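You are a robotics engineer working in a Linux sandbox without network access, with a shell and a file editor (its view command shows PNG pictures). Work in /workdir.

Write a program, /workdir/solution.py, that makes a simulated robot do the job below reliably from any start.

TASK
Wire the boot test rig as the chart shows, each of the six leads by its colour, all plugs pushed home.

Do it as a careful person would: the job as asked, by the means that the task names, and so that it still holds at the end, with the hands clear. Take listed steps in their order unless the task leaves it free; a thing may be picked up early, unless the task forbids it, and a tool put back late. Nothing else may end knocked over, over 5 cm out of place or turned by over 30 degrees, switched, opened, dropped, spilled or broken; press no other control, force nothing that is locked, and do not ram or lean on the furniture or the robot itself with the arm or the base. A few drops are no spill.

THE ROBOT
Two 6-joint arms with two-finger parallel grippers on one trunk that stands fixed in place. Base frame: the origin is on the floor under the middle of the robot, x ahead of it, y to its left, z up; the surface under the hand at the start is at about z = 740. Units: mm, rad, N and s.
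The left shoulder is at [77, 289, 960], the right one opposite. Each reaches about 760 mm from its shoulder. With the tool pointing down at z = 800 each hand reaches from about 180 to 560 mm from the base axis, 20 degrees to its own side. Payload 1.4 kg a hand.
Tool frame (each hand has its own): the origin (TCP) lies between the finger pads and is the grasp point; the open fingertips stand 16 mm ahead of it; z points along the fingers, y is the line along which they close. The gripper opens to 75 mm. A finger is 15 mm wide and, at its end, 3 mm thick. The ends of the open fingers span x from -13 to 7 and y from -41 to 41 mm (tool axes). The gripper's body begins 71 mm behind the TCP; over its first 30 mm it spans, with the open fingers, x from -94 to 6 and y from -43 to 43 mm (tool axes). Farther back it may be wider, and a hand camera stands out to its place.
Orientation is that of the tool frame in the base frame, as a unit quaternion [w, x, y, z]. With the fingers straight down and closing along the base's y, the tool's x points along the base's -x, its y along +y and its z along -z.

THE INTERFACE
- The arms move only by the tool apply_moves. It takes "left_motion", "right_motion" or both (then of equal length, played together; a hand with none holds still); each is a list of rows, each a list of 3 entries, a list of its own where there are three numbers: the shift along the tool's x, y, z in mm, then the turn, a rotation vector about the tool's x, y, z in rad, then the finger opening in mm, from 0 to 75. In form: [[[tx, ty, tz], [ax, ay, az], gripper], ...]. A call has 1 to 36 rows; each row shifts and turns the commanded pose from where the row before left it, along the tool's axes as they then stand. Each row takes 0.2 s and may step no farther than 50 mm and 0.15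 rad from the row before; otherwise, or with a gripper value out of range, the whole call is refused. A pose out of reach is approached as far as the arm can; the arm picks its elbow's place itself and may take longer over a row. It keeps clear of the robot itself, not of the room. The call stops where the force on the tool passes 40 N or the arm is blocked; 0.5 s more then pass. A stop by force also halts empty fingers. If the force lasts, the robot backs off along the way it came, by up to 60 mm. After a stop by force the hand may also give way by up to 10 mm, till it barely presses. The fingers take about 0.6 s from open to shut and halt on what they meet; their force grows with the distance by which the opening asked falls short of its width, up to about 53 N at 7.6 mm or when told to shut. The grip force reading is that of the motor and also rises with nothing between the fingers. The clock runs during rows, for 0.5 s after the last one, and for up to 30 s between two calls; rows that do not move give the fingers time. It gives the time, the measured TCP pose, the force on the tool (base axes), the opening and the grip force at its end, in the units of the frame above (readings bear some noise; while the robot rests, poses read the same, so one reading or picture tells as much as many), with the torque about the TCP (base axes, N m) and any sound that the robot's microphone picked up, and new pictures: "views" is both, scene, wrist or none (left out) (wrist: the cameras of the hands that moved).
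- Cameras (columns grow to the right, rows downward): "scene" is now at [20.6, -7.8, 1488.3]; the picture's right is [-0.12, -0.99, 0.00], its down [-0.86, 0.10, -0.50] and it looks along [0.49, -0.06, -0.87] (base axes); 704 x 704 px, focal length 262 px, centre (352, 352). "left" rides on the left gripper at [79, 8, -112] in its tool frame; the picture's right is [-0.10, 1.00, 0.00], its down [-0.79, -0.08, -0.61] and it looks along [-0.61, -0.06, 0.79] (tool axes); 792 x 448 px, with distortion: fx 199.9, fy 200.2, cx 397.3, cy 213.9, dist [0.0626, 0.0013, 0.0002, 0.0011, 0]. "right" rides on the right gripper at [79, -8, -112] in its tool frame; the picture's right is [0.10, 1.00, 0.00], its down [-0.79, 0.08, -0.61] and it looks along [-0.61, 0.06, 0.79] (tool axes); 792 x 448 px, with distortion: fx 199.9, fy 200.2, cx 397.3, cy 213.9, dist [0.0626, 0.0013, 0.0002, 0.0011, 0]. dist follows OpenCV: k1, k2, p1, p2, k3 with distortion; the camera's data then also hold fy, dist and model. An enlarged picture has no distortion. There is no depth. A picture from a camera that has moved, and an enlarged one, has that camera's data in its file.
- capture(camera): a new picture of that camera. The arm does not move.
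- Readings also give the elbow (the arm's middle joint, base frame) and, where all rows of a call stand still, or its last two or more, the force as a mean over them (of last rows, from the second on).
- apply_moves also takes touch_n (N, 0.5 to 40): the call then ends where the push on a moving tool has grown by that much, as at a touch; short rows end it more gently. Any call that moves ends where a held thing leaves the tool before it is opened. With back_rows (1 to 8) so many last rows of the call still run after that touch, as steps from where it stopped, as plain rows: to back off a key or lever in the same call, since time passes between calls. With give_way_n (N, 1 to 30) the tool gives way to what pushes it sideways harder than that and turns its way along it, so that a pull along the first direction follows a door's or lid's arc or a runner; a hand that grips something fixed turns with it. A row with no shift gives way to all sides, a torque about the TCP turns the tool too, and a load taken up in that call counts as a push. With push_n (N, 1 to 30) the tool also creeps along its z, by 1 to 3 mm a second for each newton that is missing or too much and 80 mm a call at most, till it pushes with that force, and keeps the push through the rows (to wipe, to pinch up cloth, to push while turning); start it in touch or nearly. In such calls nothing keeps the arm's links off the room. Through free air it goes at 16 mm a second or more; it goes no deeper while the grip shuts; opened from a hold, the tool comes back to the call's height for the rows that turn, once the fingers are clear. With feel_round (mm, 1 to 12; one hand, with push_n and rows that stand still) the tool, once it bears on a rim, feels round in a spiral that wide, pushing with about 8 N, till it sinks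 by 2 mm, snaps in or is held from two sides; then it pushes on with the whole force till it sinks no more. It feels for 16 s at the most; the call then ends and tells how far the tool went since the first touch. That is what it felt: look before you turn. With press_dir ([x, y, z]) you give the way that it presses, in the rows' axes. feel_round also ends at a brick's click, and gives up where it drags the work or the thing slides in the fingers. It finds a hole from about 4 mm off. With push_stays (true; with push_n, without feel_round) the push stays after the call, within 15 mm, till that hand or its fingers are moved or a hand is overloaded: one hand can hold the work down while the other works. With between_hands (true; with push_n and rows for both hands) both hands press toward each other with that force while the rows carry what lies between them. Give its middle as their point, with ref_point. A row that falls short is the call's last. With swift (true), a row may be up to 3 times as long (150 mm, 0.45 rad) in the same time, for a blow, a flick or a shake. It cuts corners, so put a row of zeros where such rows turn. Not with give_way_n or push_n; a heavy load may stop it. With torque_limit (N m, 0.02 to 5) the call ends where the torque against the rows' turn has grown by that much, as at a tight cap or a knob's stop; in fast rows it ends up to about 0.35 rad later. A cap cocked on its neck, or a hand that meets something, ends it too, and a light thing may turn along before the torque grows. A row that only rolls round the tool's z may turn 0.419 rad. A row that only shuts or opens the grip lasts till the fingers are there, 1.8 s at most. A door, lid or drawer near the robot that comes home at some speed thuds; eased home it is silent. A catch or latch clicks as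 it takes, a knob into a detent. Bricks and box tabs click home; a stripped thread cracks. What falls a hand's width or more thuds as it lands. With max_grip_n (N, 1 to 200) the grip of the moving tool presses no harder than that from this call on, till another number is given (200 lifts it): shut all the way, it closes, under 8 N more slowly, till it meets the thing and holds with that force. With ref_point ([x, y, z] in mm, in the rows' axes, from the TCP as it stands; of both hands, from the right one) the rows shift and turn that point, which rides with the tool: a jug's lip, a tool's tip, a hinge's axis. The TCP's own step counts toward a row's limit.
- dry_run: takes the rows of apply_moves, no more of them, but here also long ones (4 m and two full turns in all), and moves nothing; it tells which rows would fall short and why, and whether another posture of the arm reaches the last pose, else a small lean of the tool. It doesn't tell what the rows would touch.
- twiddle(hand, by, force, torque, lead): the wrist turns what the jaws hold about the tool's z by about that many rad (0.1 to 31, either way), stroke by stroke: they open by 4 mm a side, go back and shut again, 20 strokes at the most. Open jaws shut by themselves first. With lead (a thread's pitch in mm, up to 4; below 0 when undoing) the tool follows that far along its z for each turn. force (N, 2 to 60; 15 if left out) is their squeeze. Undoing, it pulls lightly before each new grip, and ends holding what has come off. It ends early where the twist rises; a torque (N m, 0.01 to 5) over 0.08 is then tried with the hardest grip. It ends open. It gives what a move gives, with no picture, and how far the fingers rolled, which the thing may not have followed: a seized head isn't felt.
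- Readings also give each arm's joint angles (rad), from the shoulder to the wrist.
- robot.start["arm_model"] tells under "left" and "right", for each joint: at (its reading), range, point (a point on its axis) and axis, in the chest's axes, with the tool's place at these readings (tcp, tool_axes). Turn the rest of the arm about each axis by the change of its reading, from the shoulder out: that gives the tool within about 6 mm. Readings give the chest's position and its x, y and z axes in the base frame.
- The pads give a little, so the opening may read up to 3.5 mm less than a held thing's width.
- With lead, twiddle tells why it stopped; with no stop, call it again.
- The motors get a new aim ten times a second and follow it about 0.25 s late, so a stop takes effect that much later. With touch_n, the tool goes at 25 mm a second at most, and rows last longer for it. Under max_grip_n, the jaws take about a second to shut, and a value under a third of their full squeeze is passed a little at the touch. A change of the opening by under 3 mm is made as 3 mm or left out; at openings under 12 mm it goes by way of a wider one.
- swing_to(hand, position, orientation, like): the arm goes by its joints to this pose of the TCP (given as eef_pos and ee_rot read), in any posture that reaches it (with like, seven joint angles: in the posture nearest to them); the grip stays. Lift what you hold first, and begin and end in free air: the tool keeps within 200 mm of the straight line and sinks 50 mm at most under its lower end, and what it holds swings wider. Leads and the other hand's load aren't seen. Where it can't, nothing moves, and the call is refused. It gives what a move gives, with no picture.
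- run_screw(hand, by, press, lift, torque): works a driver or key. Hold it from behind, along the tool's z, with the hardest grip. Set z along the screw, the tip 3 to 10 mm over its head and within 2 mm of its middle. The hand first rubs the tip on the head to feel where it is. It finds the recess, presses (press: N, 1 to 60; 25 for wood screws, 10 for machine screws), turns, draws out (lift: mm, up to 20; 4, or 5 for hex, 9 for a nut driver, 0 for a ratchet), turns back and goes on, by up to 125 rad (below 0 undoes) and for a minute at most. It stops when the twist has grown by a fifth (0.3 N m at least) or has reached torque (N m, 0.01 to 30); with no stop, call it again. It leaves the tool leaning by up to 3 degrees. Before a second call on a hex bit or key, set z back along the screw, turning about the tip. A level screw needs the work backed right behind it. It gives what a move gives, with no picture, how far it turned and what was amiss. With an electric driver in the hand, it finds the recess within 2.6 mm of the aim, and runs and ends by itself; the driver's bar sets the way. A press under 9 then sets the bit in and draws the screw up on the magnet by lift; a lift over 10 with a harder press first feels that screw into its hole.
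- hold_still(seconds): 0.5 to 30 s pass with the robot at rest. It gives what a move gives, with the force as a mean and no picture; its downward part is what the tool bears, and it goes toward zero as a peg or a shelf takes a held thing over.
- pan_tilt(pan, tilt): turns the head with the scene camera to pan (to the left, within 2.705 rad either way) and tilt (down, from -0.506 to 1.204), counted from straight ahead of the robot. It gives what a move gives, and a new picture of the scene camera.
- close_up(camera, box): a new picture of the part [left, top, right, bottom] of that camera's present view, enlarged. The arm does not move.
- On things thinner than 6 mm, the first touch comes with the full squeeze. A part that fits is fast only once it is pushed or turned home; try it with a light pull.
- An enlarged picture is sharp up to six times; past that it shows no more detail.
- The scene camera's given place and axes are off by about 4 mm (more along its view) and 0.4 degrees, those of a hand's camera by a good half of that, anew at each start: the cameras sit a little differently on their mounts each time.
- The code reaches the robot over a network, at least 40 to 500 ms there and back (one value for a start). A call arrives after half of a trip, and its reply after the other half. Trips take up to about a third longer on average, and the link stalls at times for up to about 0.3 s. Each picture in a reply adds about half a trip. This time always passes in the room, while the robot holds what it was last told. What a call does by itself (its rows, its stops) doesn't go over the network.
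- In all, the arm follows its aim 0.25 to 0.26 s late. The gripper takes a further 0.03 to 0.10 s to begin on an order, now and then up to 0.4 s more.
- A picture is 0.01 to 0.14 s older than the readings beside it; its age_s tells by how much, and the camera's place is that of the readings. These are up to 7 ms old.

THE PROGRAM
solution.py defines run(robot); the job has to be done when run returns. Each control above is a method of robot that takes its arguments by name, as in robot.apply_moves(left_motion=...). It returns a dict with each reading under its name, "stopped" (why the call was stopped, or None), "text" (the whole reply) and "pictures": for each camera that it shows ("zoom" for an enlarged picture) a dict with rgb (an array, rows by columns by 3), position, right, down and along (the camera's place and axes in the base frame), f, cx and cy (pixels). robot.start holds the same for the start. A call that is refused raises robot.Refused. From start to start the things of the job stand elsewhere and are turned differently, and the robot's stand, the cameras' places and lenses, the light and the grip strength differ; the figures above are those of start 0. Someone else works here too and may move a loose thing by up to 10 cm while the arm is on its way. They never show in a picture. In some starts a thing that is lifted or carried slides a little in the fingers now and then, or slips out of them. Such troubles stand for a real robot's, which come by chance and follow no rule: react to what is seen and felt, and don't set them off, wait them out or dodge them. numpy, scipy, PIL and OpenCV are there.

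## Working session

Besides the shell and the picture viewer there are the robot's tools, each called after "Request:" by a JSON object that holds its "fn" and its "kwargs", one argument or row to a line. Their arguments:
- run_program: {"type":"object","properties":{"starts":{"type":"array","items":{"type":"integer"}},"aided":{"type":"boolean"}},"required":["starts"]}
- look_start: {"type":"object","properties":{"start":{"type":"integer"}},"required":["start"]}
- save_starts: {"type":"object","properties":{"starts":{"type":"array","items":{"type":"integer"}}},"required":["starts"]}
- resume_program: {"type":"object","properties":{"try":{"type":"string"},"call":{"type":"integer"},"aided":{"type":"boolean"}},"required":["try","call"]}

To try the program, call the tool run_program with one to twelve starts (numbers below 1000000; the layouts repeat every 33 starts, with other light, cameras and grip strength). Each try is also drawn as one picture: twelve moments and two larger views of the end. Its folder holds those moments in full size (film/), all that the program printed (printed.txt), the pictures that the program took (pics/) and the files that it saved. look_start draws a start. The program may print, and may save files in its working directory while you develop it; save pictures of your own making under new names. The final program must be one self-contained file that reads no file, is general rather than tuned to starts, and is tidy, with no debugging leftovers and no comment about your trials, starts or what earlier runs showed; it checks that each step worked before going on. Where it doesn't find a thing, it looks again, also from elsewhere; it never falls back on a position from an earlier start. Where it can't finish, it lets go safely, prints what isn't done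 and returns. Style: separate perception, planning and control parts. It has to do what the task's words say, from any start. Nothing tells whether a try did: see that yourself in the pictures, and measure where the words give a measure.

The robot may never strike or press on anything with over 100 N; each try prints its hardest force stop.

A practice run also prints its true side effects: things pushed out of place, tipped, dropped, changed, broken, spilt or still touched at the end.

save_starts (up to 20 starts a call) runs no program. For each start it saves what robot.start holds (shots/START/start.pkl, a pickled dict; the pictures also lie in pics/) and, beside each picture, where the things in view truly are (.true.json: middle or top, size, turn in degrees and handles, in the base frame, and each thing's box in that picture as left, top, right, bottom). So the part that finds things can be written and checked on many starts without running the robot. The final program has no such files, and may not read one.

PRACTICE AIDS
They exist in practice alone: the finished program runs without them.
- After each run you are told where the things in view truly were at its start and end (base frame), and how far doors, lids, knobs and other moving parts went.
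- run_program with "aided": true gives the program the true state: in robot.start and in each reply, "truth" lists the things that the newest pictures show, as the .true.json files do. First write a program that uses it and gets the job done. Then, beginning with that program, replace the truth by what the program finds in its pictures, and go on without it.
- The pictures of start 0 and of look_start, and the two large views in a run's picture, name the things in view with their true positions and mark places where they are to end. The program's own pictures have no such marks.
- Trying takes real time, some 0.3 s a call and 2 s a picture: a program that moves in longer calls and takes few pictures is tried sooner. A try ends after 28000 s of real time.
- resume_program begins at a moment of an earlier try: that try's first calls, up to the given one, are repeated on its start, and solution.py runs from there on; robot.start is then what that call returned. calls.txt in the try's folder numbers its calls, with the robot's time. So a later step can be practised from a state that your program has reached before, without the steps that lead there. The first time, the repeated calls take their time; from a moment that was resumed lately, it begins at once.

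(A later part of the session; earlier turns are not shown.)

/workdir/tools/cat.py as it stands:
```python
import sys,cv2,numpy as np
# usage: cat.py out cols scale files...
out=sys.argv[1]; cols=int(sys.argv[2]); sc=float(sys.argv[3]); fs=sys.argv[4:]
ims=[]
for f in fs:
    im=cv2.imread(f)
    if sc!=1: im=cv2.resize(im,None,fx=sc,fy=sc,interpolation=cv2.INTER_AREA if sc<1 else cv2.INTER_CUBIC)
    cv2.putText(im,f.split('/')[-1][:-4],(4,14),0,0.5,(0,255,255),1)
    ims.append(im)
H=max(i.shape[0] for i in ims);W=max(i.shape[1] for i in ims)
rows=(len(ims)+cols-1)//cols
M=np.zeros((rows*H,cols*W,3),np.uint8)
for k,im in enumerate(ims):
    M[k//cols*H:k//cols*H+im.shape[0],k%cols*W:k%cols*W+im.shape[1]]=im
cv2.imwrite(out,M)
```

View /workdir/view/m.png

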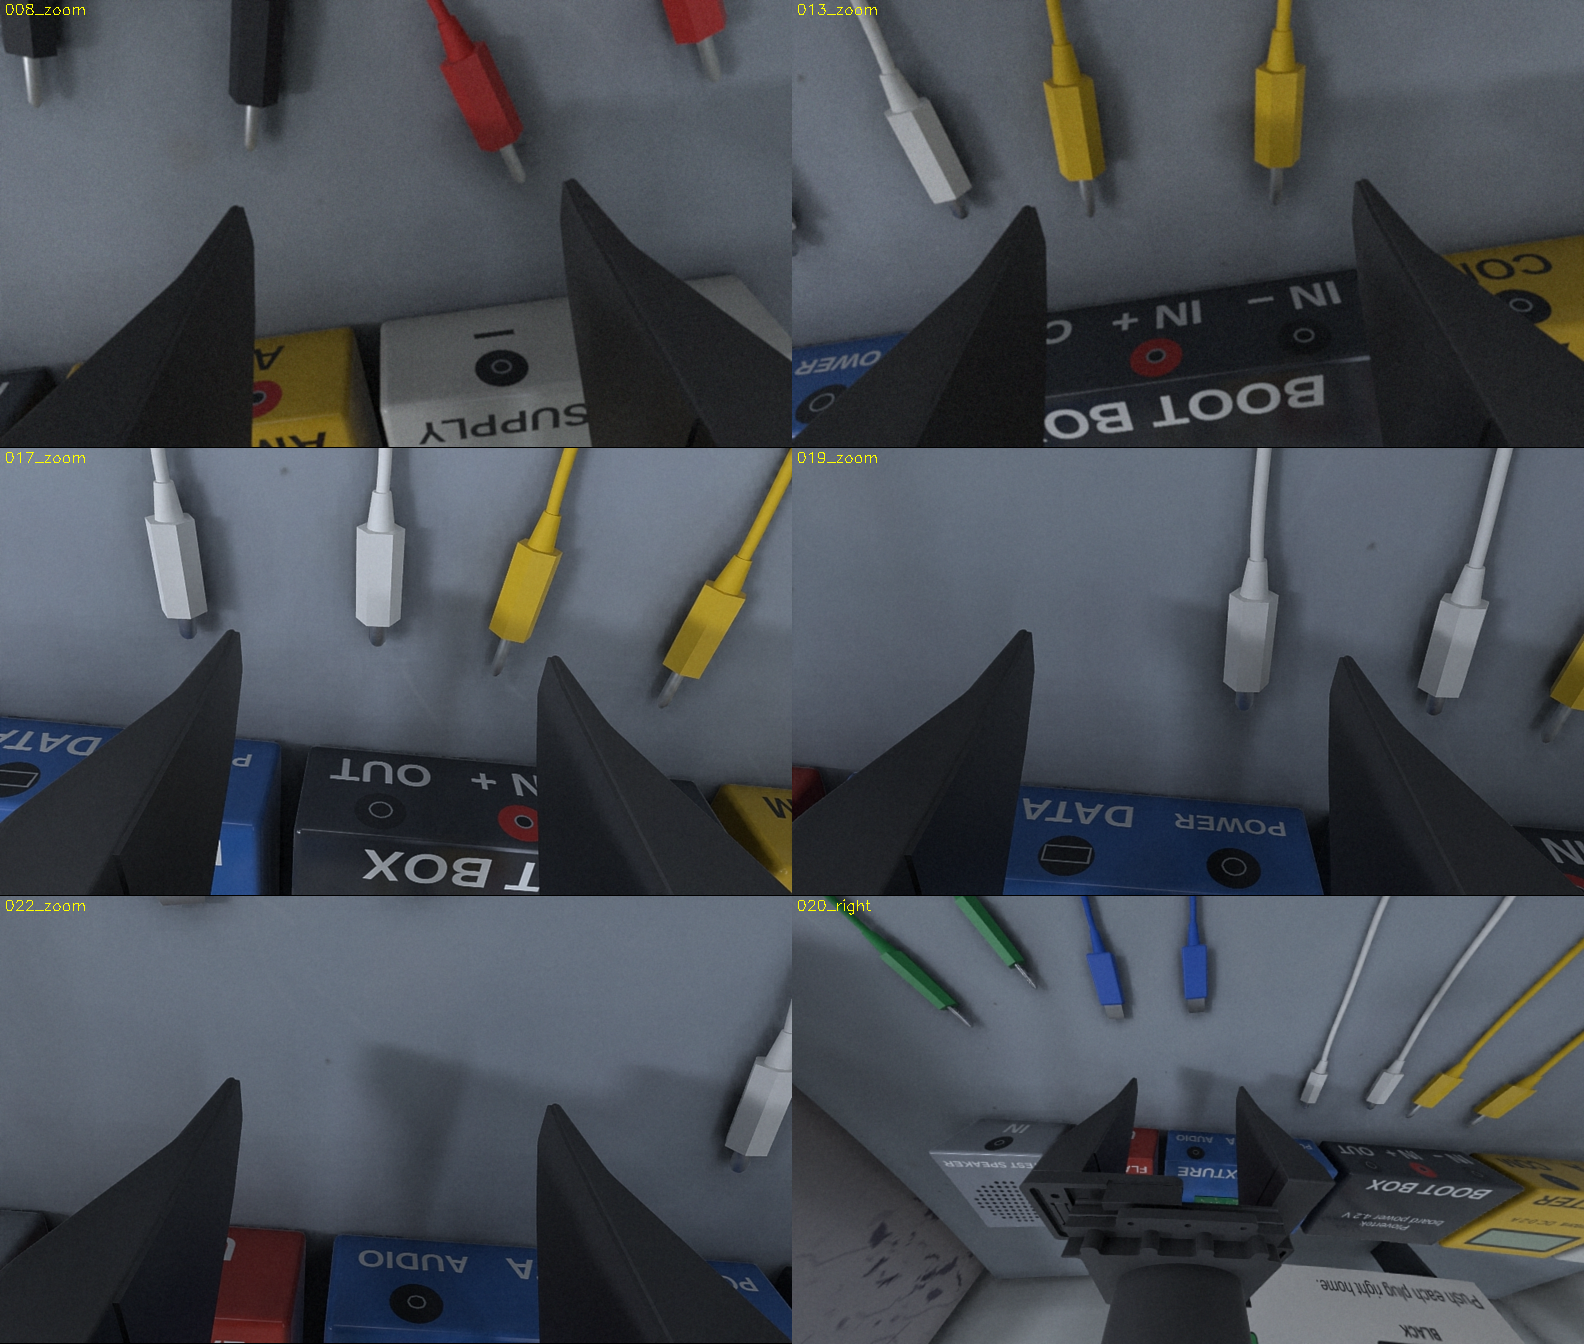

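View /workdir/view/m2.png

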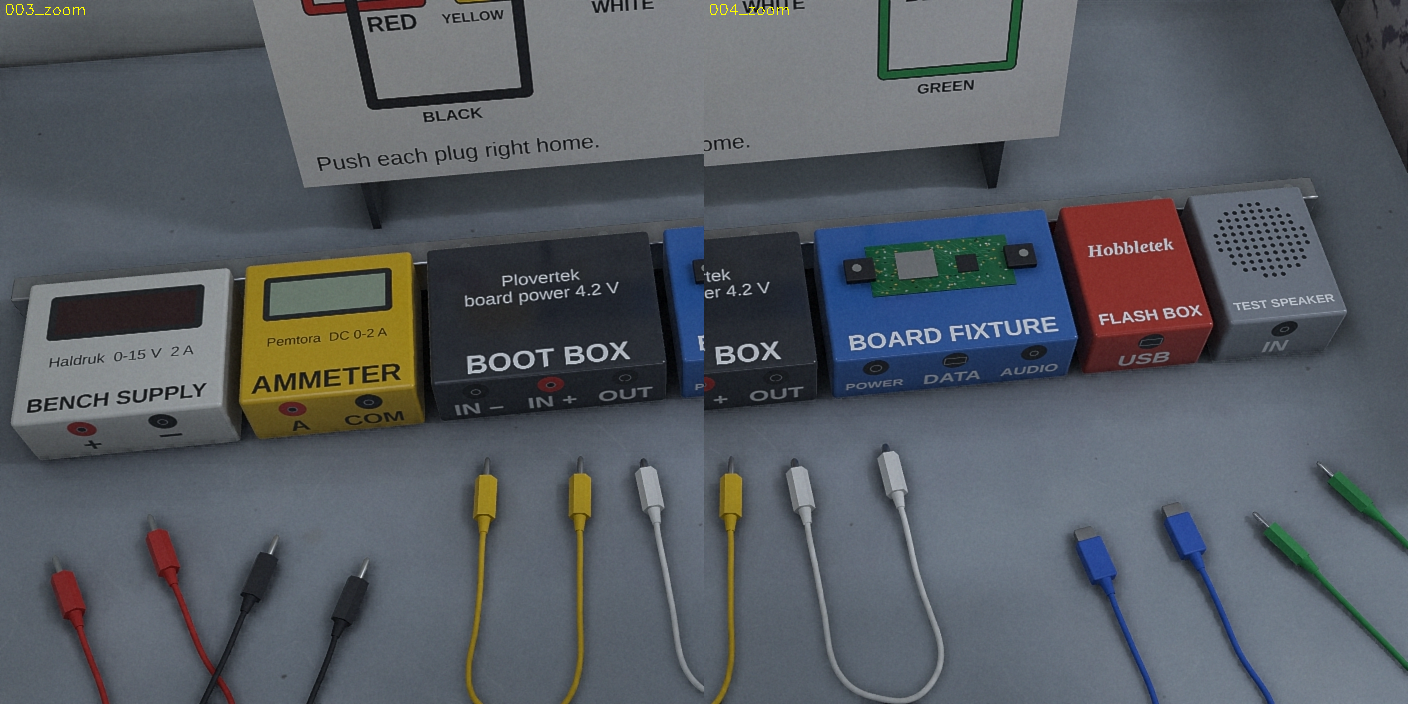

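```bash
cd /workdir; mkdir -p exp; cat > exp/lib0.py <<'E'
import numpy as np, cv2, pickle, math
from scipy.spatial.transform import Rotation as Rot
np.set_printoptions(precision=2,suppress=True,linewidth=200)
def q2R(q): return Rot.from_quat([q[1],q[2],q[3],q[0]]).as_matrix()
DOWN=np.diag([-1.,1,-1])
def Rz(a): return Rot.from_rotvec([0,0,a]).as_matrix()
def Ry(a): return Rot.from_rotvec([0,a,0]).as_matrix()
def Rx(a): return Rot.from_rotvec([a,0,0]).as_matrix()
def ori(yaw=0,tilt=0): return Rz(math.radians(yaw))@Ry(-math.radians(tilt))@DOWN
class Dev:
    def __init__(s,robot):
        s.r=robot; st=robot.start; s.last=st; s.log=[]
        s.cmd={h:(np.array(st[h+'_eef_pos']),q2R(st[h+'_ee_rot'])) for h in('left','right')}
        s.g={h:st[h+'_width'] for h in s.cmd}
        s.rec('start',st)
    def rec(s,tag,r):
        d={k:v for k,v in r.items()}
        d['tag']=tag; d['cmd']=dict(s.cmd); s.log.append(d); 
        if 'left_eef_pos' in r: s.last=r
        return r
    def save(s): pickle.dump(s.log,open('log.pkl','wb'))
    def rows(s,h,p,R,g,n):
        p0,R0=s.cmd[h]; rv=Rot.from_matrix(R0.T@R).as_rotvec()/n
        out=[];Rc=R0
        for i in range(n):
            out.append([list(Rc.T@(p-p0)/n),list(rv),float(min(75,g))]); Rc=Rc@Rot.from_rotvec(rv).as_matrix()
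        s.cmd[h]=(np.array(p,float),R); s.g[h]=g
        return out
    def go(s,h,p=None,R=None,g=None,n=None,still=0,tag='',step=30,**kw):
        p0,R0=s.cmd[h]
        p=p0 if p is None else np.array(p,float); R=R0 if R is None else R; g=s.g[h] if g is None else g
        if n is None: n=int(max(1,math.ceil(np.linalg.norm(p-p0)/step),math.ceil(Rot.from_matrix(R0.T@R).magnitude()/0.12)))
        rows=s.rows(h,p,R,g,n)+[[[0,0,0],[0,0,0],float(min(75,g))]]*still
        return s.rec(tag,s.r.apply_moves(**{h+'_motion':rows},**kw))
    def pose(s,h): return np.array(s.last[h+'_eef_pos']),q2R(s.last[h+'_ee_rot'])
    def zoom(s,cam,box,tag=''): return s.rec(tag,s.r.close_up(camera=cam,box=[int(b) for b in box]))
    def cap(s,cam,tag=''): return s.rec(tag,s.r.capture(camera=cam))
E
cat > exp/e1.py <<'E'
def run(robot):
    D=Dev(robot)
    D.go('left',[330,330,950],DOWN); D.go('right',[330,-330,950],DOWN)
    h='right'
    D.go(h,[470,-100,800],ori(0,20))
    for ax in range(3):
        for sg,k in ((1,12),(-1,24),(1,12)):
            for i in range(k):
                p=D.cmd[h][0].copy(); p[ax]+=sg*1.5
                D.go(h,p,tag=f'ax{ax}')
    for i in range(4): D.rec('hold',robot.hold_still(seconds=1))
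    for ax in range(3):
        for sg,k in ((1,5),(-1,10),(1,5)):
            for i in range(k):
                D.go(h,R=D.cmd[h][1]@Rot.from_rotvec(np.eye(3)[ax]*sg*0.012).as_matrix(),tag=f'rot{ax}')
    # socket close-ups
    for y in (-110,-200,-260):
        D.go(h,[470,y,790],ori(0,40),views='wrist',tag='sock')
        D.zoom(h,[330,130,462,205],'sock')
    # usb plugs
    D.go(h,[400,-250,830],ori(0,10))
    D.go(h,[380,-250,775],ori(0,10),views='wrist',tag='usb')
    D.zoom(h,[300,110,500,223],'usb')
    # finger side view
    D.go(h,[400,-100,850],ori(0,0),g=0)
    D.go('left',[400,20,870],ori(-90,35),views='wrist',tag='finger')
    D.zoom('left',[300,110,500,223],'finger')
    D.save()
E
cat exp/lib0.py exp/e1.py > solution.py
```

```text
(no output)
```

Request:
{"fn": "run_program", "kwargs": {
  "starts": [0]
}}

```text
start 0: the program ran to its end; ended at 270 s after 223 calls; force stops 0; side effects: none; picture: runs/005_start0/film.png
truly, at the start (base frame, mm): red lead middle [319.0, 253.0, 744.0]; red plug middle [395.0, 315.0, 746.0], turned -68.0 degrees; red plug middle [417.0, 259.0, 746.0], turned -70.0 degrees; black lead middle [295.0, 204.0, 743.0]; black plug middle [394.0, 197.0, 746.0], turned -110.0 degrees; black plug middle [372.0, 142.0, 746.0], turned -112.0 degrees; yellow lead middle [337.0, 38.0, 742.0]; yellow plug middle [433.0, 58.0, 746.0], turned -96.0 degrees; yellow plug middle [427.0, -2.0, 746.0], turned -96.0 degrees; white lead middle [336.0, -83.0, 742.0]; white plug middle [424.0, -46.0, 746.0], turned -86.0 degrees; white plug middle [428.0, -106.0, 746.0], turned -86.0 degrees; blue lead middle [270.0, -268.0, 742.0]; blue plug middle [354.0, -223.0, 744.0], turned -80.0 degrees; blue plug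 middle [365.0, -282.0, 744.0], turned -80.0 degrees; green lead middle [290.0, -416.0, 742.0]
truly, at the end (base frame, mm): red lead middle [319.0, 253.0, 744.0]; red plug middle [395.0, 315.0, 746.0], turned -68.0 degrees; red plug middle [417.0, 259.0, 746.0], turned -70.0 degrees; black lead middle [295.0, 204.0, 743.0]; black plug middle [394.0, 197.0, 746.0], turned -110.0 degrees; black plug middle [372.0, 142.0, 746.0], turned -112.0 degrees; yellow lead middle [337.0, 38.0, 742.0]; yellow plug middle [433.0, 58.0, 746.0], turned -96.0 degrees; yellow plug middle [427.0, -2.0, 746.0], turned -96.0 degrees; white lead middle [336.0, -83.0, 742.0]; white plug middle [424.0, -46.0, 746.0], turned -86.0 degrees; white plug middle [428.0, -106.0, 746.0], turned -86.0 degrees; blue lead middle [270.0, -268.0, 742.0]; blue plug middle [354.0, -223.0, 744.0], turned -80.0 degrees; blue plug middle [365.0, -282.0, 744.0], turned -80.0 degrees; green lead middle [290.0, -416.0, 742.0]
```

```bash
cd /workdir; ls runs; ls runs/*/ | tail -20
```

```text
002_start1
004_start0
005_start0
runs/002_start1/:
pics

runs/004_start0/:
calls.txt
film
film.png
pics
printed.txt
solution.py

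runs/005_start0/:
calls.txt
film
film.png
log.pkl
pics
printed.txt
solution.py
```

```bash
cd /workdir; ls runs/005_start0/pics/*.png; cat > tools/a1.py <<'E'
import sys; sys.path.insert(0,'exp')
from lib0 import *
L=pickle.load(open('runs/005_start0/log.pkl','rb'))
h='right'
for d in L[3:]:
    if d['tag'][:2] not in('ax','ho','ro',''): continue
    p,R=d['cmd'][h]; e=np.array(d[h+'_eef_pos'])-p; rv=Rot.from_matrix(R.T@q2R(d[h+'_ee_rot'])).as_rotvec()
    print(d['tag'],p,'e',e,'r',np.degrees(rv).round(1),'F',d[h+'_wrist_force'],' '.join('%.3f'%q for i,q in enumerate(d[h+'_joint angles']) if i!=2))
E
python3 tools/a1.py | awk 'NR<52 || (NR%2==0 && NR<150) || (NR>=146 && NR%3==0)' | cut -c1-170
```

```text
runs/005_start0/pics/000_left.png
runs/005_start0/pics/000_right.png
runs/005_start0/pics/000_scene.png
runs/005_start0/pics/245_right.png
runs/005_start0/pics/246_zoom.png
runs/005_start0/pics/247_right.png
runs/005_start0/pics/249_zoom.png
runs/005_start0/pics/250_right.png
runs/005_start0/pics/251_zoom.png
runs/005_start0/pics/253_right.png
runs/005_start0/pics/254_zoom.png
runs/005_start0/pics/256_left.png
runs/005_start0/pics/258_zoom.png
 [ 470. -100.  800.] e [-7.6 -3.7  3.4] r [-0.3  1.4 -1. ] F [-3.4, -1.5, 0.3] 0.466 0.705 1.580 0.562 1.712 0.426
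ax0 [ 471.5 -100.   800. ] e [-3.9 -2.3  5.5] r [-0.2  0.4 -0.7] F [-3.6, -2.5, -0.3] 0.466 0.709 1.566 0.555 1.717 0.429
ax0 [ 473. -100.  800.] e [-4.3 -1.7  5.5] r [-0.3  0.3 -0.6] F [-3.3, -3.0, 0.6] 0.466 0.712 1.562 0.555 1.717 0.429
ax0 [ 474.5 -100.   800. ] e [-2.7 -0.6  5.4] r [-0.4 -0.  -0.5] F [-4.6, -2.0, 0.2] 0.464 0.719 1.550 0.555 1.717 0.429
ax0 [ 476. -100.  800.] e [-2.8 -0.7  5.5] r [-0.4 -0.  -0.5] F [-2.9, -2.3, 0.2] 0.463 0.721 1.546 0.555 1.717 0.429
ax0 [ 477.5 -100.   800. ] e [-2.   0.2  6.2] r [-0.5 -0.4 -0.4] F [-3.7, -1.8, 0.4] 0.463 0.724 1.536 0.555 1.717 0.429
ax0 [ 479. -100.  800.] e [-1.7  0.7  5.9] r [-0.6 -0.5 -0.4] F [-3.5, -1.6, 0.5] 0.463 0.730 1.529 0.555 1.717 0.429
ax0 [ 480.5 -100.   800. ] e [-0.7  1.5  6. ] r [-0.8 -0.7 -0.3] F [-4.1, -2.0, -0.2] 0.461 0.737 1.518 0.555 1.717 0.429
ax0 [ 482. -100.  800.] e [-0.7  2.3  6. ] r [-0.8 -0.7 -0.3] F [-3.9, -2.3, 0.8] 0.461 0.742 1.510 0.559 1.717 0.429
ax0 [ 483.5 -100.   800. ] e [-1.2  3.   6.1] r [-0.8 -0.7 -0.3] F [-3.8, -1.4, 0.7] 0.461 0.747 1.501 0.562 1.717 0.429
ax0 [ 485. -100.  800.] e [-2.2  3.   5.9] r [-0.6 -0.6 -0.2] F [-4.6, -1.5, 0.2] 0.461 0.749 1.497 0.565 1.717 0.428
ax0 [ 486.5 -100.   800. ] e [-1.7  3.6  6.3] r [-0.8 -0.8 -0.3] F [-3.6, -2.0, 0.9] 0.461 0.754 1.485 0.569 1.717 0.428
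ax0 [ 488. -100.  800.] e [-1.5  3.8  6.8] r [-0.8 -0.8 -0.3] F [-4.8, -2.2, 1.0] 0.459 0.759 1.477 0.572 1.717 0.428
ax0 [ 486.5 -100.   800. ] e [-0.2  3.8  6.8] r [-0.8 -0.8 -0.3] F [-3.3, -1.6, 0.9] 0.459 0.759 1.477 0.574 1.717 0.428
ax0 [ 485. -100.  800.] e [1.3 4.  6.8] r [-0.8 -0.8 -0.3] F [-1.9, -0.7, 0.8] 0.459 0.759 1.477 0.574 1.717 0.428
ax0 [ 483.5 -100.   800. ] e [2.7 4.2 6.9] r [-0.8 -0.8 -0.3] F [-0.9, -0.1, 0.7] 0.461 0.757 1.477 0.574 1.717 0.429
ax0 [ 482. -100.  800.] e [4.3 4.2 7. ] r [-0.8 -0.8 -0.3] F [0.4, 0.4, 0.7] 0.461 0.757 1.477 0.574 1.717 0.429
ax0 [ 480.5 -100.   800. ] e [2.  2.9 4.2] r [-0.4 -0.2 -0.4] F [0.8, 1.2, 0.6] 0.461 0.757 1.487 0.574 1.717 0.429
ax0 [ 479. -100.  800.] e [3.2 2.9 3.6] r [-0.4 -0.2 -0.4] F [2.3, 1.1, 3.8] 0.461 0.757 1.489 0.574 1.717 0.429
ax0 [ 477.5 -100.   800. ] e [4.5 3.2 3.7] r [-0.5 -0.3 -0.4] F [2.5, 2.3, 3.5] 0.463 0.756 1.494 0.569 1.717 0.429
ax0 [ 476. -100.  800.] e [5.5 4.1 3.8] r [-0.7 -0.6 -0.5] F [3.1, 2.4, 3.4] 0.464 0.750 1.503 0.559 1.719 0.429
ax0 [ 474.5 -100.   800. ] e [6.9 4.1 3.9] r [-0.8 -0.7 -0.4] F [3.7, 2.9, 3.3] 0.464 0.749 1.506 0.555 1.719 0.429
ax0 [ 473. -100.  800.] e [8.1 4.5 3.9] r [-0.8 -1.  -0.4] F [3.9, 2.2, 2.6] 0.466 0.744 1.517 0.545 1.719 0.429
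ax0 [ 471.5 -100.   800. ] e [9.2 4.2 4.1] r [-1.  -1.3 -0.4] F [3.8, 3.1, 2.1] 0.466 0.738 1.525 0.536 1.721 0.429
ax0 [ 470. -100.  800.] e [10.6  4.4  4.2] r [-1.  -1.5 -0.4] F [4.4, 2.5, 3.2] 0.468 0.737 1.531 0.531 1.721 0.431
ax0 [ 468.5 -100.   800. ] e [11.8  4.6  4.2] r [-1.  -1.8 -0.4] F [4.3, 1.9, 2.0] 0.469 0.731 1.539 0.520 1.724 0.431
ax0 [ 467. -100.  800.] e [13.2  4.6  4.3] r [-1.  -2.1 -0.4] F [4.5, 2.7, 1.9] 0.469 0.728 1.548 0.511 1.724 0.431
ax0 [ 465.5 -100.   800. ] e [14.5  4.9  4.2] r [-1.  -2.5 -0.4] F [5.1, 1.5, 2.8] 0.471 0.723 1.559 0.499 1.728 0.431
ax0 [ 464. -100.  800.] e [15.3  4.8  4. ] r [-1.  -2.6 -0.4] F [5.3, 2.9, 1.8] 0.471 0.719 1.566 0.496 1.731 0.433
ax0 [ 462.5 -100.   800. ] e [ 4.4 -1.2 -3.3] r [ 0.1 -0.3 -0.5] F [2.4, 0.7, -0.3] 0.473 0.719 1.588 0.517 1.731 0.438
ax0 [ 461. -100.  800.] e [ 4.5 -0.7 -4.2] r [ 0.3 -0.1 -0.5] F [3.0, 1.2, -0.4] 0.475 0.719 1.592 0.517 1.731 0.442
ax0 [ 459.5 -100.   800. ] e [ 2.3 -2.6 -6.7] r [ 0.4  0.5 -0.5] F [4.1, 1.6, -1.8] 0.475 0.719 1.604 0.518 1.731 0.442
ax0 [ 458. -100.  800.] e [-0.3 -3.1 -9.2] r [ 0.6  1.  -0.3] F [3.5, 0.8, -1.3] 0.478 0.719 1.614 0.518 1.731 0.449
ax0 [ 456.5 -100.   800. ] e [ -0.4  -3.8 -10.3] r [ 0.8  1.4 -0.4] F [3.7, 0.5, -0.8] 0.478 0.717 1.620 0.518 1.731 0.450
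ax0 [ 455. -100.  800.] e [ -1.9  -4.7 -10.4] r [ 0.8  1.5 -0.5] F [4.3, 1.7, -1.4] 0.478 0.710 1.630 0.518 1.731 0.450
ax0 [ 453.5 -100.   800. ] e [ -2.7  -5.3 -10.2] r [ 1.   1.6 -0.5] F [3.2, 0.3, -0.5] 0.480 0.705 1.641 0.517 1.731 0.452
ax0 [ 452. -100.  800.] e [ -2.   -4.8 -10.3] r [ 0.8  1.6 -0.5] F [3.3, 2.2, -1.6] 0.482 0.703 1.644 0.515 1.731 0.454
ax0 [ 453.5 -100.   800. ] e [ -3.4  -4.8 -10.4] r [ 0.8  1.6 -0.5] F [3.5, 0.6, -1.0] 0.482 0.703 1.644 0.515 1.731 0.454
ax0 [ 455. -100.  800.] e [ -4.9  -4.9 -10.4] r [ 0.8  1.6 -0.5] F [0.7, 0.7, -1.2] 0.482 0.703 1.644 0.515 1.731 0.454
ax0 [ 456.5 -100.   800. ] e [ -6.4  -5.  -10.6] r [ 0.8  1.6 -0.5] F [0.5, -0.8, -1.6] 0.480 0.703 1.644 0.513 1.731 0.454
ax0 [ 458. -100.  800.] e [ -7.9  -5.2 -10.6] r [ 0.9  1.6 -0.4] F [-0.9, 0.2, -1.0] 0.480 0.703 1.644 0.513 1.731 0.454
ax0 [ 459.5 -100.   800. ] e [-5.7 -3.5 -7.9] r [ 0.6  1.1 -0.3] F [-1.1, -0.7, -1.5] 0.480 0.703 1.634 0.513 1.731 0.452
ax0 [ 461. -100.  800.] e [-3.7 -2.8 -5.6] r [ 0.4  0.7 -0.2] F [-1.2, -1.2, -0.1] 0.478 0.703 1.625 0.513 1.731 0.452
ax0 [ 462.5 -100.   800. ] e [-3.3 -2.1 -3.9] r [ 0.2  0.3 -0. ] F [-1.7, -1.1, -1.2] 0.476 0.703 1.618 0.515 1.731 0.452
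ax0 [ 464. -100.  800.] e [-1.8 -1.2 -1.6] r [ 0.1 -0.1 -0. ] F [-2.2, -0.8, -0.6] 0.476 0.703 1.609 0.515 1.731 0.452
ax0 [ 465.5 -100.   800. ] e [-2.  -0.8  0. ] r [ 0.  -0.1  0.1] F [-2.8, -0.5, -0.4] 0.475 0.703 1.602 0.518 1.731 0.452
ax0 [ 467. -100.  800.] e [-0.9 -0.1  1.9] r [-0.1 -0.5  0.2] F [-3.6, -1.7, -0.1] 0.475 0.703 1.593 0.522 1.731 0.450
ax0 [ 468.5 -100.   800. ] e [-0.8  0.7  3.5] r [-0.1 -0.8  0.1] F [-3.0, -1.8, 0.0] 0.475 0.703 1.587 0.524 1.731 0.450
ax0 [ 470. -100.  800.] e [-0.4  1.9  5.7] r [-0.3 -1.   0.3] F [-3.6, -1.6, -0.1] 0.475 0.703 1.580 0.527 1.731 0.450
ax1 [470.  -98.5 800. ] e [-0.5  0.6  5.5] r [-0.3 -0.9  0.2] F [-4.4, -1.2, 0.1] 0.475 0.705 1.578 0.529 1.731 0.450
ax1 [470. -97. 800.] e [0.1 0.3 5.1] r [-0.2 -0.9  0.2] F [-4.1, -2.0, 0.7] 0.476 0.710 1.571 0.532 1.731 0.452
ax1 [470.  -95.5 800. ] e [-0.3 -0.1  5.6] r [-0.2 -0.9  0. ] F [-3.7, -2.1, 0.9] 0.478 0.710 1.567 0.536 1.731 0.452
ax1 [470.  -92.5 800. ] e [ 0.5 -2.2  6.1] r [-0.2 -0.8  0. ] F [-2.7, -2.2, 0.1] 0.480 0.714 1.559 0.541 1.731 0.452
ax1 [470.  -89.5 800. ] e [ 1.3 -2.7  6.7] r [-0.3 -0.9  0.1] F [-4.7, -1.7, 0.0] 0.483 0.719 1.546 0.546 1.731 0.456
ax1 [470.  -86.5 800. ] e [ 1.8 -2.   7. ] r [-0.5 -0.9 -0. ] F [-3.0, -2.4, -0.3] 0.490 0.724 1.534 0.553 1.731 0.463
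ax1 [470.  -83.5 800. ] e [ 0.9 -3.   5.6] r [-0.5 -0.7 -0. ] F [-4.0, -2.6, 0.0] 0.494 0.730 1.531 0.555 1.731 0.466
ax1 [470.  -83.5 800. ] e [0.2 0.  5.7] r [-0.6 -0.7 -0.1] F [-2.7, -2.0, 1.2] 0.499 0.733 1.525 0.559 1.731 0.471
ax1 [470.  -86.5 800. ] e [0.5 2.  5.8] r [-0.5 -0.6 -0. ] F [-1.2, -1.0, 0.3] 0.497 0.733 1.525 0.559 1.731 0.469
ax1 [470.  -89.5 800. ] e [1.3 3.8 5.7] r [-0.5 -0.6  0.1] F [-1.1, -0.2, 1.3] 0.496 0.733 1.525 0.559 1.731 0.469
ax1 [470.  -92.5 800. ] e [2.3 4.9 6. ] r [-0.4 -0.7  0.4] F [0.5, 1.1, 1.3] 0.490 0.733 1.525 0.559 1.731 0.469
ax1 [470.  -95.5 800. ] e [0.9 3.4 3.7] r [-0.1 -0.2  0.4] F [0.4, 0.7, 1.1] 0.483 0.733 1.534 0.559 1.731 0.464
ax1 [470.  -98.5 800. ] e [-1.2  2.4  0.3] r [0.2 0.2 0.3] F [2.0, 2.1, 0.6] 0.478 0.731 1.548 0.553 1.731 0.459
ax1 [ 470.  -101.5  800. ] e [-1.3  2.4 -1. ] r [0.4 0.3 0.3] F [1.3, 1.3, 1.1] 0.473 0.731 1.555 0.550 1.731 0.454
ax1 [ 470.  -104.5  800. ] e [-1.8  1.9 -2.7] r [0.6 0.5 0.2] F [1.7, 1.0, -0.2] 0.468 0.731 1.562 0.548 1.731 0.449
ax1 [ 470.  -107.5  800. ] e [-1.9  1.5 -4.2] r [0.7 0.7 0.2] F [2.6, 2.0, -0.8] 0.461 0.731 1.569 0.543 1.730 0.442
ax1 [ 470.  -110.5  800. ] e [-2.   0.8 -6.2] r [0.9 0.9 0.1] F [2.0, 2.6, -0.7] 0.456 0.731 1.578 0.538 1.730 0.436
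ax1 [ 470.  -113.5  800. ] e [-3.6 -0.2 -8.5] r [1.2 1.2 0. ] F [3.0, 2.3, -0.9] 0.449 0.731 1.588 0.532 1.728 0.429
ax1 [ 470.  -116.5  800. ] e [-3.   0.5 -9.7] r [1.2 1.2 0. ] F [3.3, 2.6, -0.2] 0.442 0.730 1.593 0.529 1.726 0.424
ax1 [ 470.  -116.5  800. ] e [-3.8 -0.9 -9.8] r [1.2 1.4 0. ] F [2.9, 1.7, -1.8] 0.440 0.728 1.599 0.525 1.726 0.422
ax1 [ 470.  -113.5  800. ] e [-4.1 -2.8 -9.7] r [1.1 1.4 0. ] F [2.6, 0.5, -1.0] 0.442 0.728 1.599 0.527 1.726 0.422
ax1 [ 470.  -110.5  800. ] e [-4.7 -4.4 -9.9] r [ 1.   1.2 -0.2] F [0.5, 0.0, -1.0] 0.445 0.728 1.597 0.527 1.726 0.422
ax1 [ 470.  -107.5  800. ] e [-5.4 -6.4 -9.9] r [ 1.   1.4 -0.3] F [-0.6, -0.5, -0.6] 0.449 0.730 1.597 0.527 1.726 0.424
ax1 [ 470.  -104.5  800. ] e [-5.7 -6.1 -9.4] r [ 0.9  1.2 -0.4] F [-1.4, -0.9, -1.4] 0.456 0.730 1.595 0.527 1.726 0.428
ax1 [ 470.  -101.5  800. ] e [-4.1 -5.6 -7.3] r [ 0.6  0.8 -0.3] F [-1.0, -1.3, 0.0] 0.461 0.730 1.587 0.527 1.726 0.433
ax2 [ 470.  -100.   801.5] e [-2.2 -4.2 -6.5] r [ 0.3  0.4 -0.3] F [-0.9, -1.3, -0.6] 0.464 0.730 1.576 0.531 1.726 0.436
ax2 [ 470.  -100.   804.5] e [-3.1 -4.8 -8.5] r [ 0.5  0.8 -0.3] F [-2.0, -1.2, -0.6] 0.464 0.730 1.573 0.541 1.726 0.436
ax2 [ 470.  -100.   807.5] e [ -3.9  -5.3 -11.1] r [ 0.6  1.1 -0.3] F [-0.8, -0.4, -0.5] 0.464 0.728 1.569 0.550 1.726 0.436
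ax2 [ 470.  -100.   810.5] e [ -3.8  -5.3 -12.9] r [ 0.6  1.1 -0.3] F [-0.9, -0.4, -1.3] 0.464 0.728 1.564 0.559 1.726 0.436
ax2 [ 470.  -100.   813.5] e [ -5.1  -5.9 -14.9] r [ 0.8  1.6 -0.5] F [0.2, -0.1, -1.6] 0.464 0.728 1.559 0.571 1.726 0.436
ax2 [ 470.  -100.   816.5] e [ -6.4  -6.4 -16.9] r [ 1.1  1.9 -0.5] F [0.6, 0.3, -2.3] 0.464 0.726 1.559 0.579 1.726 0.436
ax2 [ 470.  -100.   816.5] e [ -5.8  -6.  -15.4] r [ 1.   1.7 -0.5] F [0.0, -0.5, -1.9] 0.464 0.723 1.557 0.581 1.726 0.436
ax2 [ 470.  -100.   813.5] e [ -5.3  -5.7 -12.1] r [ 0.8  1.6 -0.5] F [-0.9, -0.9, -1.0] 0.464 0.724 1.555 0.579 1.726 0.436
ax2 [ 470.  -100.   810.5] e [-5.3 -5.6 -9.3] r [ 0.8  1.6 -0.5] F [-0.1, 1.2, 0.1] 0.464 0.724 1.555 0.579 1.726 0.436
ax2 [ 470.  -100.   807.5] e [-4.3 -5.  -6.3] r [ 0.8  1.4 -0.4] F [1.2, 0.5, 0.1] 0.464 0.724 1.555 0.574 1.726 0.438
ax2 [ 470.  -100.   804.5] e [-1.9 -3.9 -3.2] r [ 0.5  0.8 -0.3] F [1.1, 0.6, 0.3] 0.464 0.724 1.555 0.564 1.726 0.436
ax2 [ 470.  -100.   801.5] e [-0.6 -3.4  0. ] r [ 0.4  0.5 -0.3] F [0.4, 0.6, 0.6] 0.464 0.724 1.557 0.557 1.726 0.436
ax2 [ 470.  -100.   798.5] e [ 0.8 -2.6  3. ] r [ 0.2  0.1 -0.2] F [0.3, 0.6, -0.4] 0.464 0.726 1.557 0.550 1.726 0.436
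ax2 [ 470.  -100.   795.5] e [ 2.4 -1.7  6. ] r [ 0.1 -0.1 -0.1] F [1.6, 0.6, 0.5] 0.464 0.726 1.557 0.541 1.726 0.438
ax2 [ 470.  -100.   792.5] e [ 3.5 -1.   8.6] r [-0.1 -0.5 -0.1] F [1.1, -0.4, 0.0] 0.464 0.726 1.557 0.534 1.726 0.438
ax2 [ 470.  -100.   789.5] e [ 4.7 -0.5 11.2] r [-0.3 -0.9  0.1] F [0.2, -1.1, 1.0] 0.464 0.726 1.562 0.524 1.726 0.438
ax2 [ 470.  -100.   786.5] e [ 5.5 -0.1 12.8] r [-0.5 -1.1 -0. ] F [0.1, -0.4, 1.6] 0.464 0.730 1.562 0.515 1.726 0.438
ax2 [ 470.  -100.   783.5] e [ 4.9 -0.2 12.2] r [-0.4 -1.  -0.1] F [1.2, 0.2, 1.0] 0.464 0.735 1.569 0.504 1.726 0.438
ax2 [ 470.  -100.   783.5] e [ 5.  -0.1 10.1] r [-0.4 -1.  -0.1] F [-0.2, -0.6, 1.6] 0.464 0.740 1.569 0.501 1.726 0.438
ax2 [ 470.  -100.   786.5] e [ 5.  -0.1  7.3] r [-0.4 -1.  -0.1] F [0.8, -0.4, 1.4] 0.464 0.738 1.569 0.501 1.726 0.438
ax2 [ 470.  -100.   789.5] e [ 5.  -0.1  4.5] r [-0.4 -1.  -0.1] F [-0.1, -0.3, 1.0] 0.464 0.738 1.569 0.503 1.726 0.438
ax2 [ 470.  -100.   792.5] e [ 4.4 -0.6  1.8] r [-0.2 -0.8  0. ] F [0.0, -0.4, 0.8] 0.464 0.738 1.569 0.504 1.726 0.438
ax2 [ 470.  -100.   795.5] e [ 2.4 -1.6 -1.7] r [-0.  -0.3 -0.1] F [-0.2, -1.2, 0.0] 0.464 0.738 1.569 0.515 1.726 0.438
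ax2 [ 470.  -100.   798.5] e [ 0.1 -2.9 -4.7] r [ 0.2  0.2 -0.2] F [-0.4, -0.4, -0.9] 0.464 0.737 1.569 0.525 1.726 0.438
hold [ 470. -100.  800.] e [-0.6 -3.1 -6.3] r [ 0.3  0.4 -0.2] F [-0.2, -0.9, -1.6] 0.464 0.737 1.569 0.531 1.726 0.438
hold [ 470. -100.  800.] e [-0.6 -3.1 -6.3] r [ 0.3  0.4 -0.2] F [-0.2, -0.2, -0.7] 0.464 0.737 1.567 0.531 1.726 0.438
hold [ 470. -100.  800.] e [-0.6 -3.1 -6.3] r [ 0.3  0.4 -0.2] F [-0.6, -0.7, -1.1] 0.464 0.737 1.567 0.531 1.726 0.438
rot0 [ 470. -100.  800.] e [-1.1 -2.5 -6.2] r [-0.3  0.4 -0.1] F [-0.2, -1.1, -1.2] 0.466 0.737 1.567 0.531 1.728 0.442
rot0 [ 470. -100.  800.] e [ 0.1 -1.6  0.9] r [-0.6  0.1 -0.5] F [-3.3, -1.2, -0.7] 0.478 0.738 1.536 0.572 1.761 0.449
rot0 [ 470. -100.  800.] e [ 0.  -2.3  0.9] r [ 0.7 -0.1  0.1] F [0.5, 0.7, 0.9] 0.482 0.738 1.536 0.576 1.775 0.461
rot0 [ 470. -100.  800.] e [-1.3  1.3 -1.6] r [0.8 0.4 0.3] F [2.4, 1.3, -0.5] 0.476 0.737 1.548 0.555 1.737 0.459
rot0 [ 470. -100.  800.] e [-2.6  1.7 -6.1] r [1.2 0.9 0.2] F [2.6, 2.2, -1.1] 0.466 0.737 1.567 0.531 1.703 0.447
rot0 [ 470. -100.  800.] e [-4.1  0.  -9.7] r [0.6 1.5 0.2] F [2.5, 1.9, -0.5] 0.456 0.737 1.587 0.511 1.677 0.435
rot0 [ 470. -100.  800.] e [-4.1 -2.5 -9.7] r [ 0.1  1.2 -0.2] F [-1.0, -0.6, -0.6] 0.461 0.737 1.581 0.522 1.703 0.436
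rot1 [ 470. -100.  800.] e [-1.3 -2.9 -2.9] r [ 0.1 -0.1 -0.2] F [-1.9, -1.8, -0.9] 0.461 0.737 1.552 0.555 1.716 0.436
rot1 [ 470. -100.  800.] e [ 1.5 -1.1  6.1] r [-0.  -1.4 -0.2] F [-3.1, -2.4, -0.4] 0.459 0.744 1.499 0.616 1.707 0.436
rot1 [ 470. -100.  800.] e [ 1.3 -0.9  4. ] r [-0.   0.4 -0.2] F [1.0, 0.9, 1.0] 0.461 0.744 1.508 0.602 1.710 0.436
rot1 [ 470. -100.  800.] e [-2.5 -3.  -8.1] r [ 0.2  1.9 -0.3] F [3.2, 1.2, 0.2] 0.464 0.744 1.564 0.541 1.719 0.438
rot1 [ 470. -100.  800.] e [ -4.4  -3.4 -10.8] r [ 0.5  2.  -0.4] F [3.6, 2.4, -1.5] 0.473 0.723 1.618 0.480 1.742 0.438
rot1 [ 470. -100.  800.] e [ -4.1  -3.7 -10.8] r [ 0.6  1.  -0.5] F [-0.2, 0.1, 0.3] 0.473 0.719 1.625 0.469 1.745 0.438
rot1 [ 470. -100.  800.] e [ 0.3 -1.8 -1.4] r [ 0.3 -0.7 -0.3] F [-2.7, -1.3, -0.2] 0.469 0.719 1.581 0.517 1.735 0.438
rot2 [ 470. -100.  800.] e [-0.9 -1.6  0.3] r [ 0.5 -0.2 -1. ] F [-2.5, -1.9, -0.4] 0.469 0.719 1.573 0.536 1.735 0.463
rot2 [ 470. -100.  800.] e [-1.  -0.3  0.5] r [ 0.3 -0.2 -0.4] F [0.1, 0.2, 0.0] 0.468 0.719 1.573 0.536 1.731 0.485
rot2 [ 470. -100.  800.] e [-1.2 -0.8  0.5] r [ 0.3 -0.   0.8] F [-0.8, 0.2, -0.5] 0.468 0.719 1.573 0.536 1.731 0.468
rot2 [ 470. -100.  800.] e [-1.4 -1.4  0.2] r [ 0.4 -0.   1. ] F [-0.1, -0.6, 0.3] 0.471 0.719 1.573 0.536 1.731 0.438
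rot2 [ 470. -100.  800.] e [-2.1 -2.   0.3] r [ 0.2 -0.2  0.8] F [-1.9, -2.1, 0.1] 0.473 0.719 1.573 0.536 1.733 0.403
rot2 [ 470. -100.  800.] e [-1.8 -2.3  0.4] r [ 0.2 -0.2 -0.8] F [-1.1, -0.6, 0.2] 0.471 0.719 1.573 0.536 1.733 0.412
 [ 400. -250.  830.] e [ 7.7 -3.6 -1.2] r [ 0.4 -2.5 -0.3] F [-1.1, -0.2, 0.4] 0.134 0.410 1.936 0.579 1.606 0.126
```

```bash
cd /workdir; P=runs/005_start0/pics; python3 tools/cat.py view/m.png 2 1 $P/245_right.png $P/246_zoom.png $P/249_zoom.png $P/251_zoom.png $P/254_zoom.png $P/256_left.png $P/258_zoom.png
```

```text
(no output)
```

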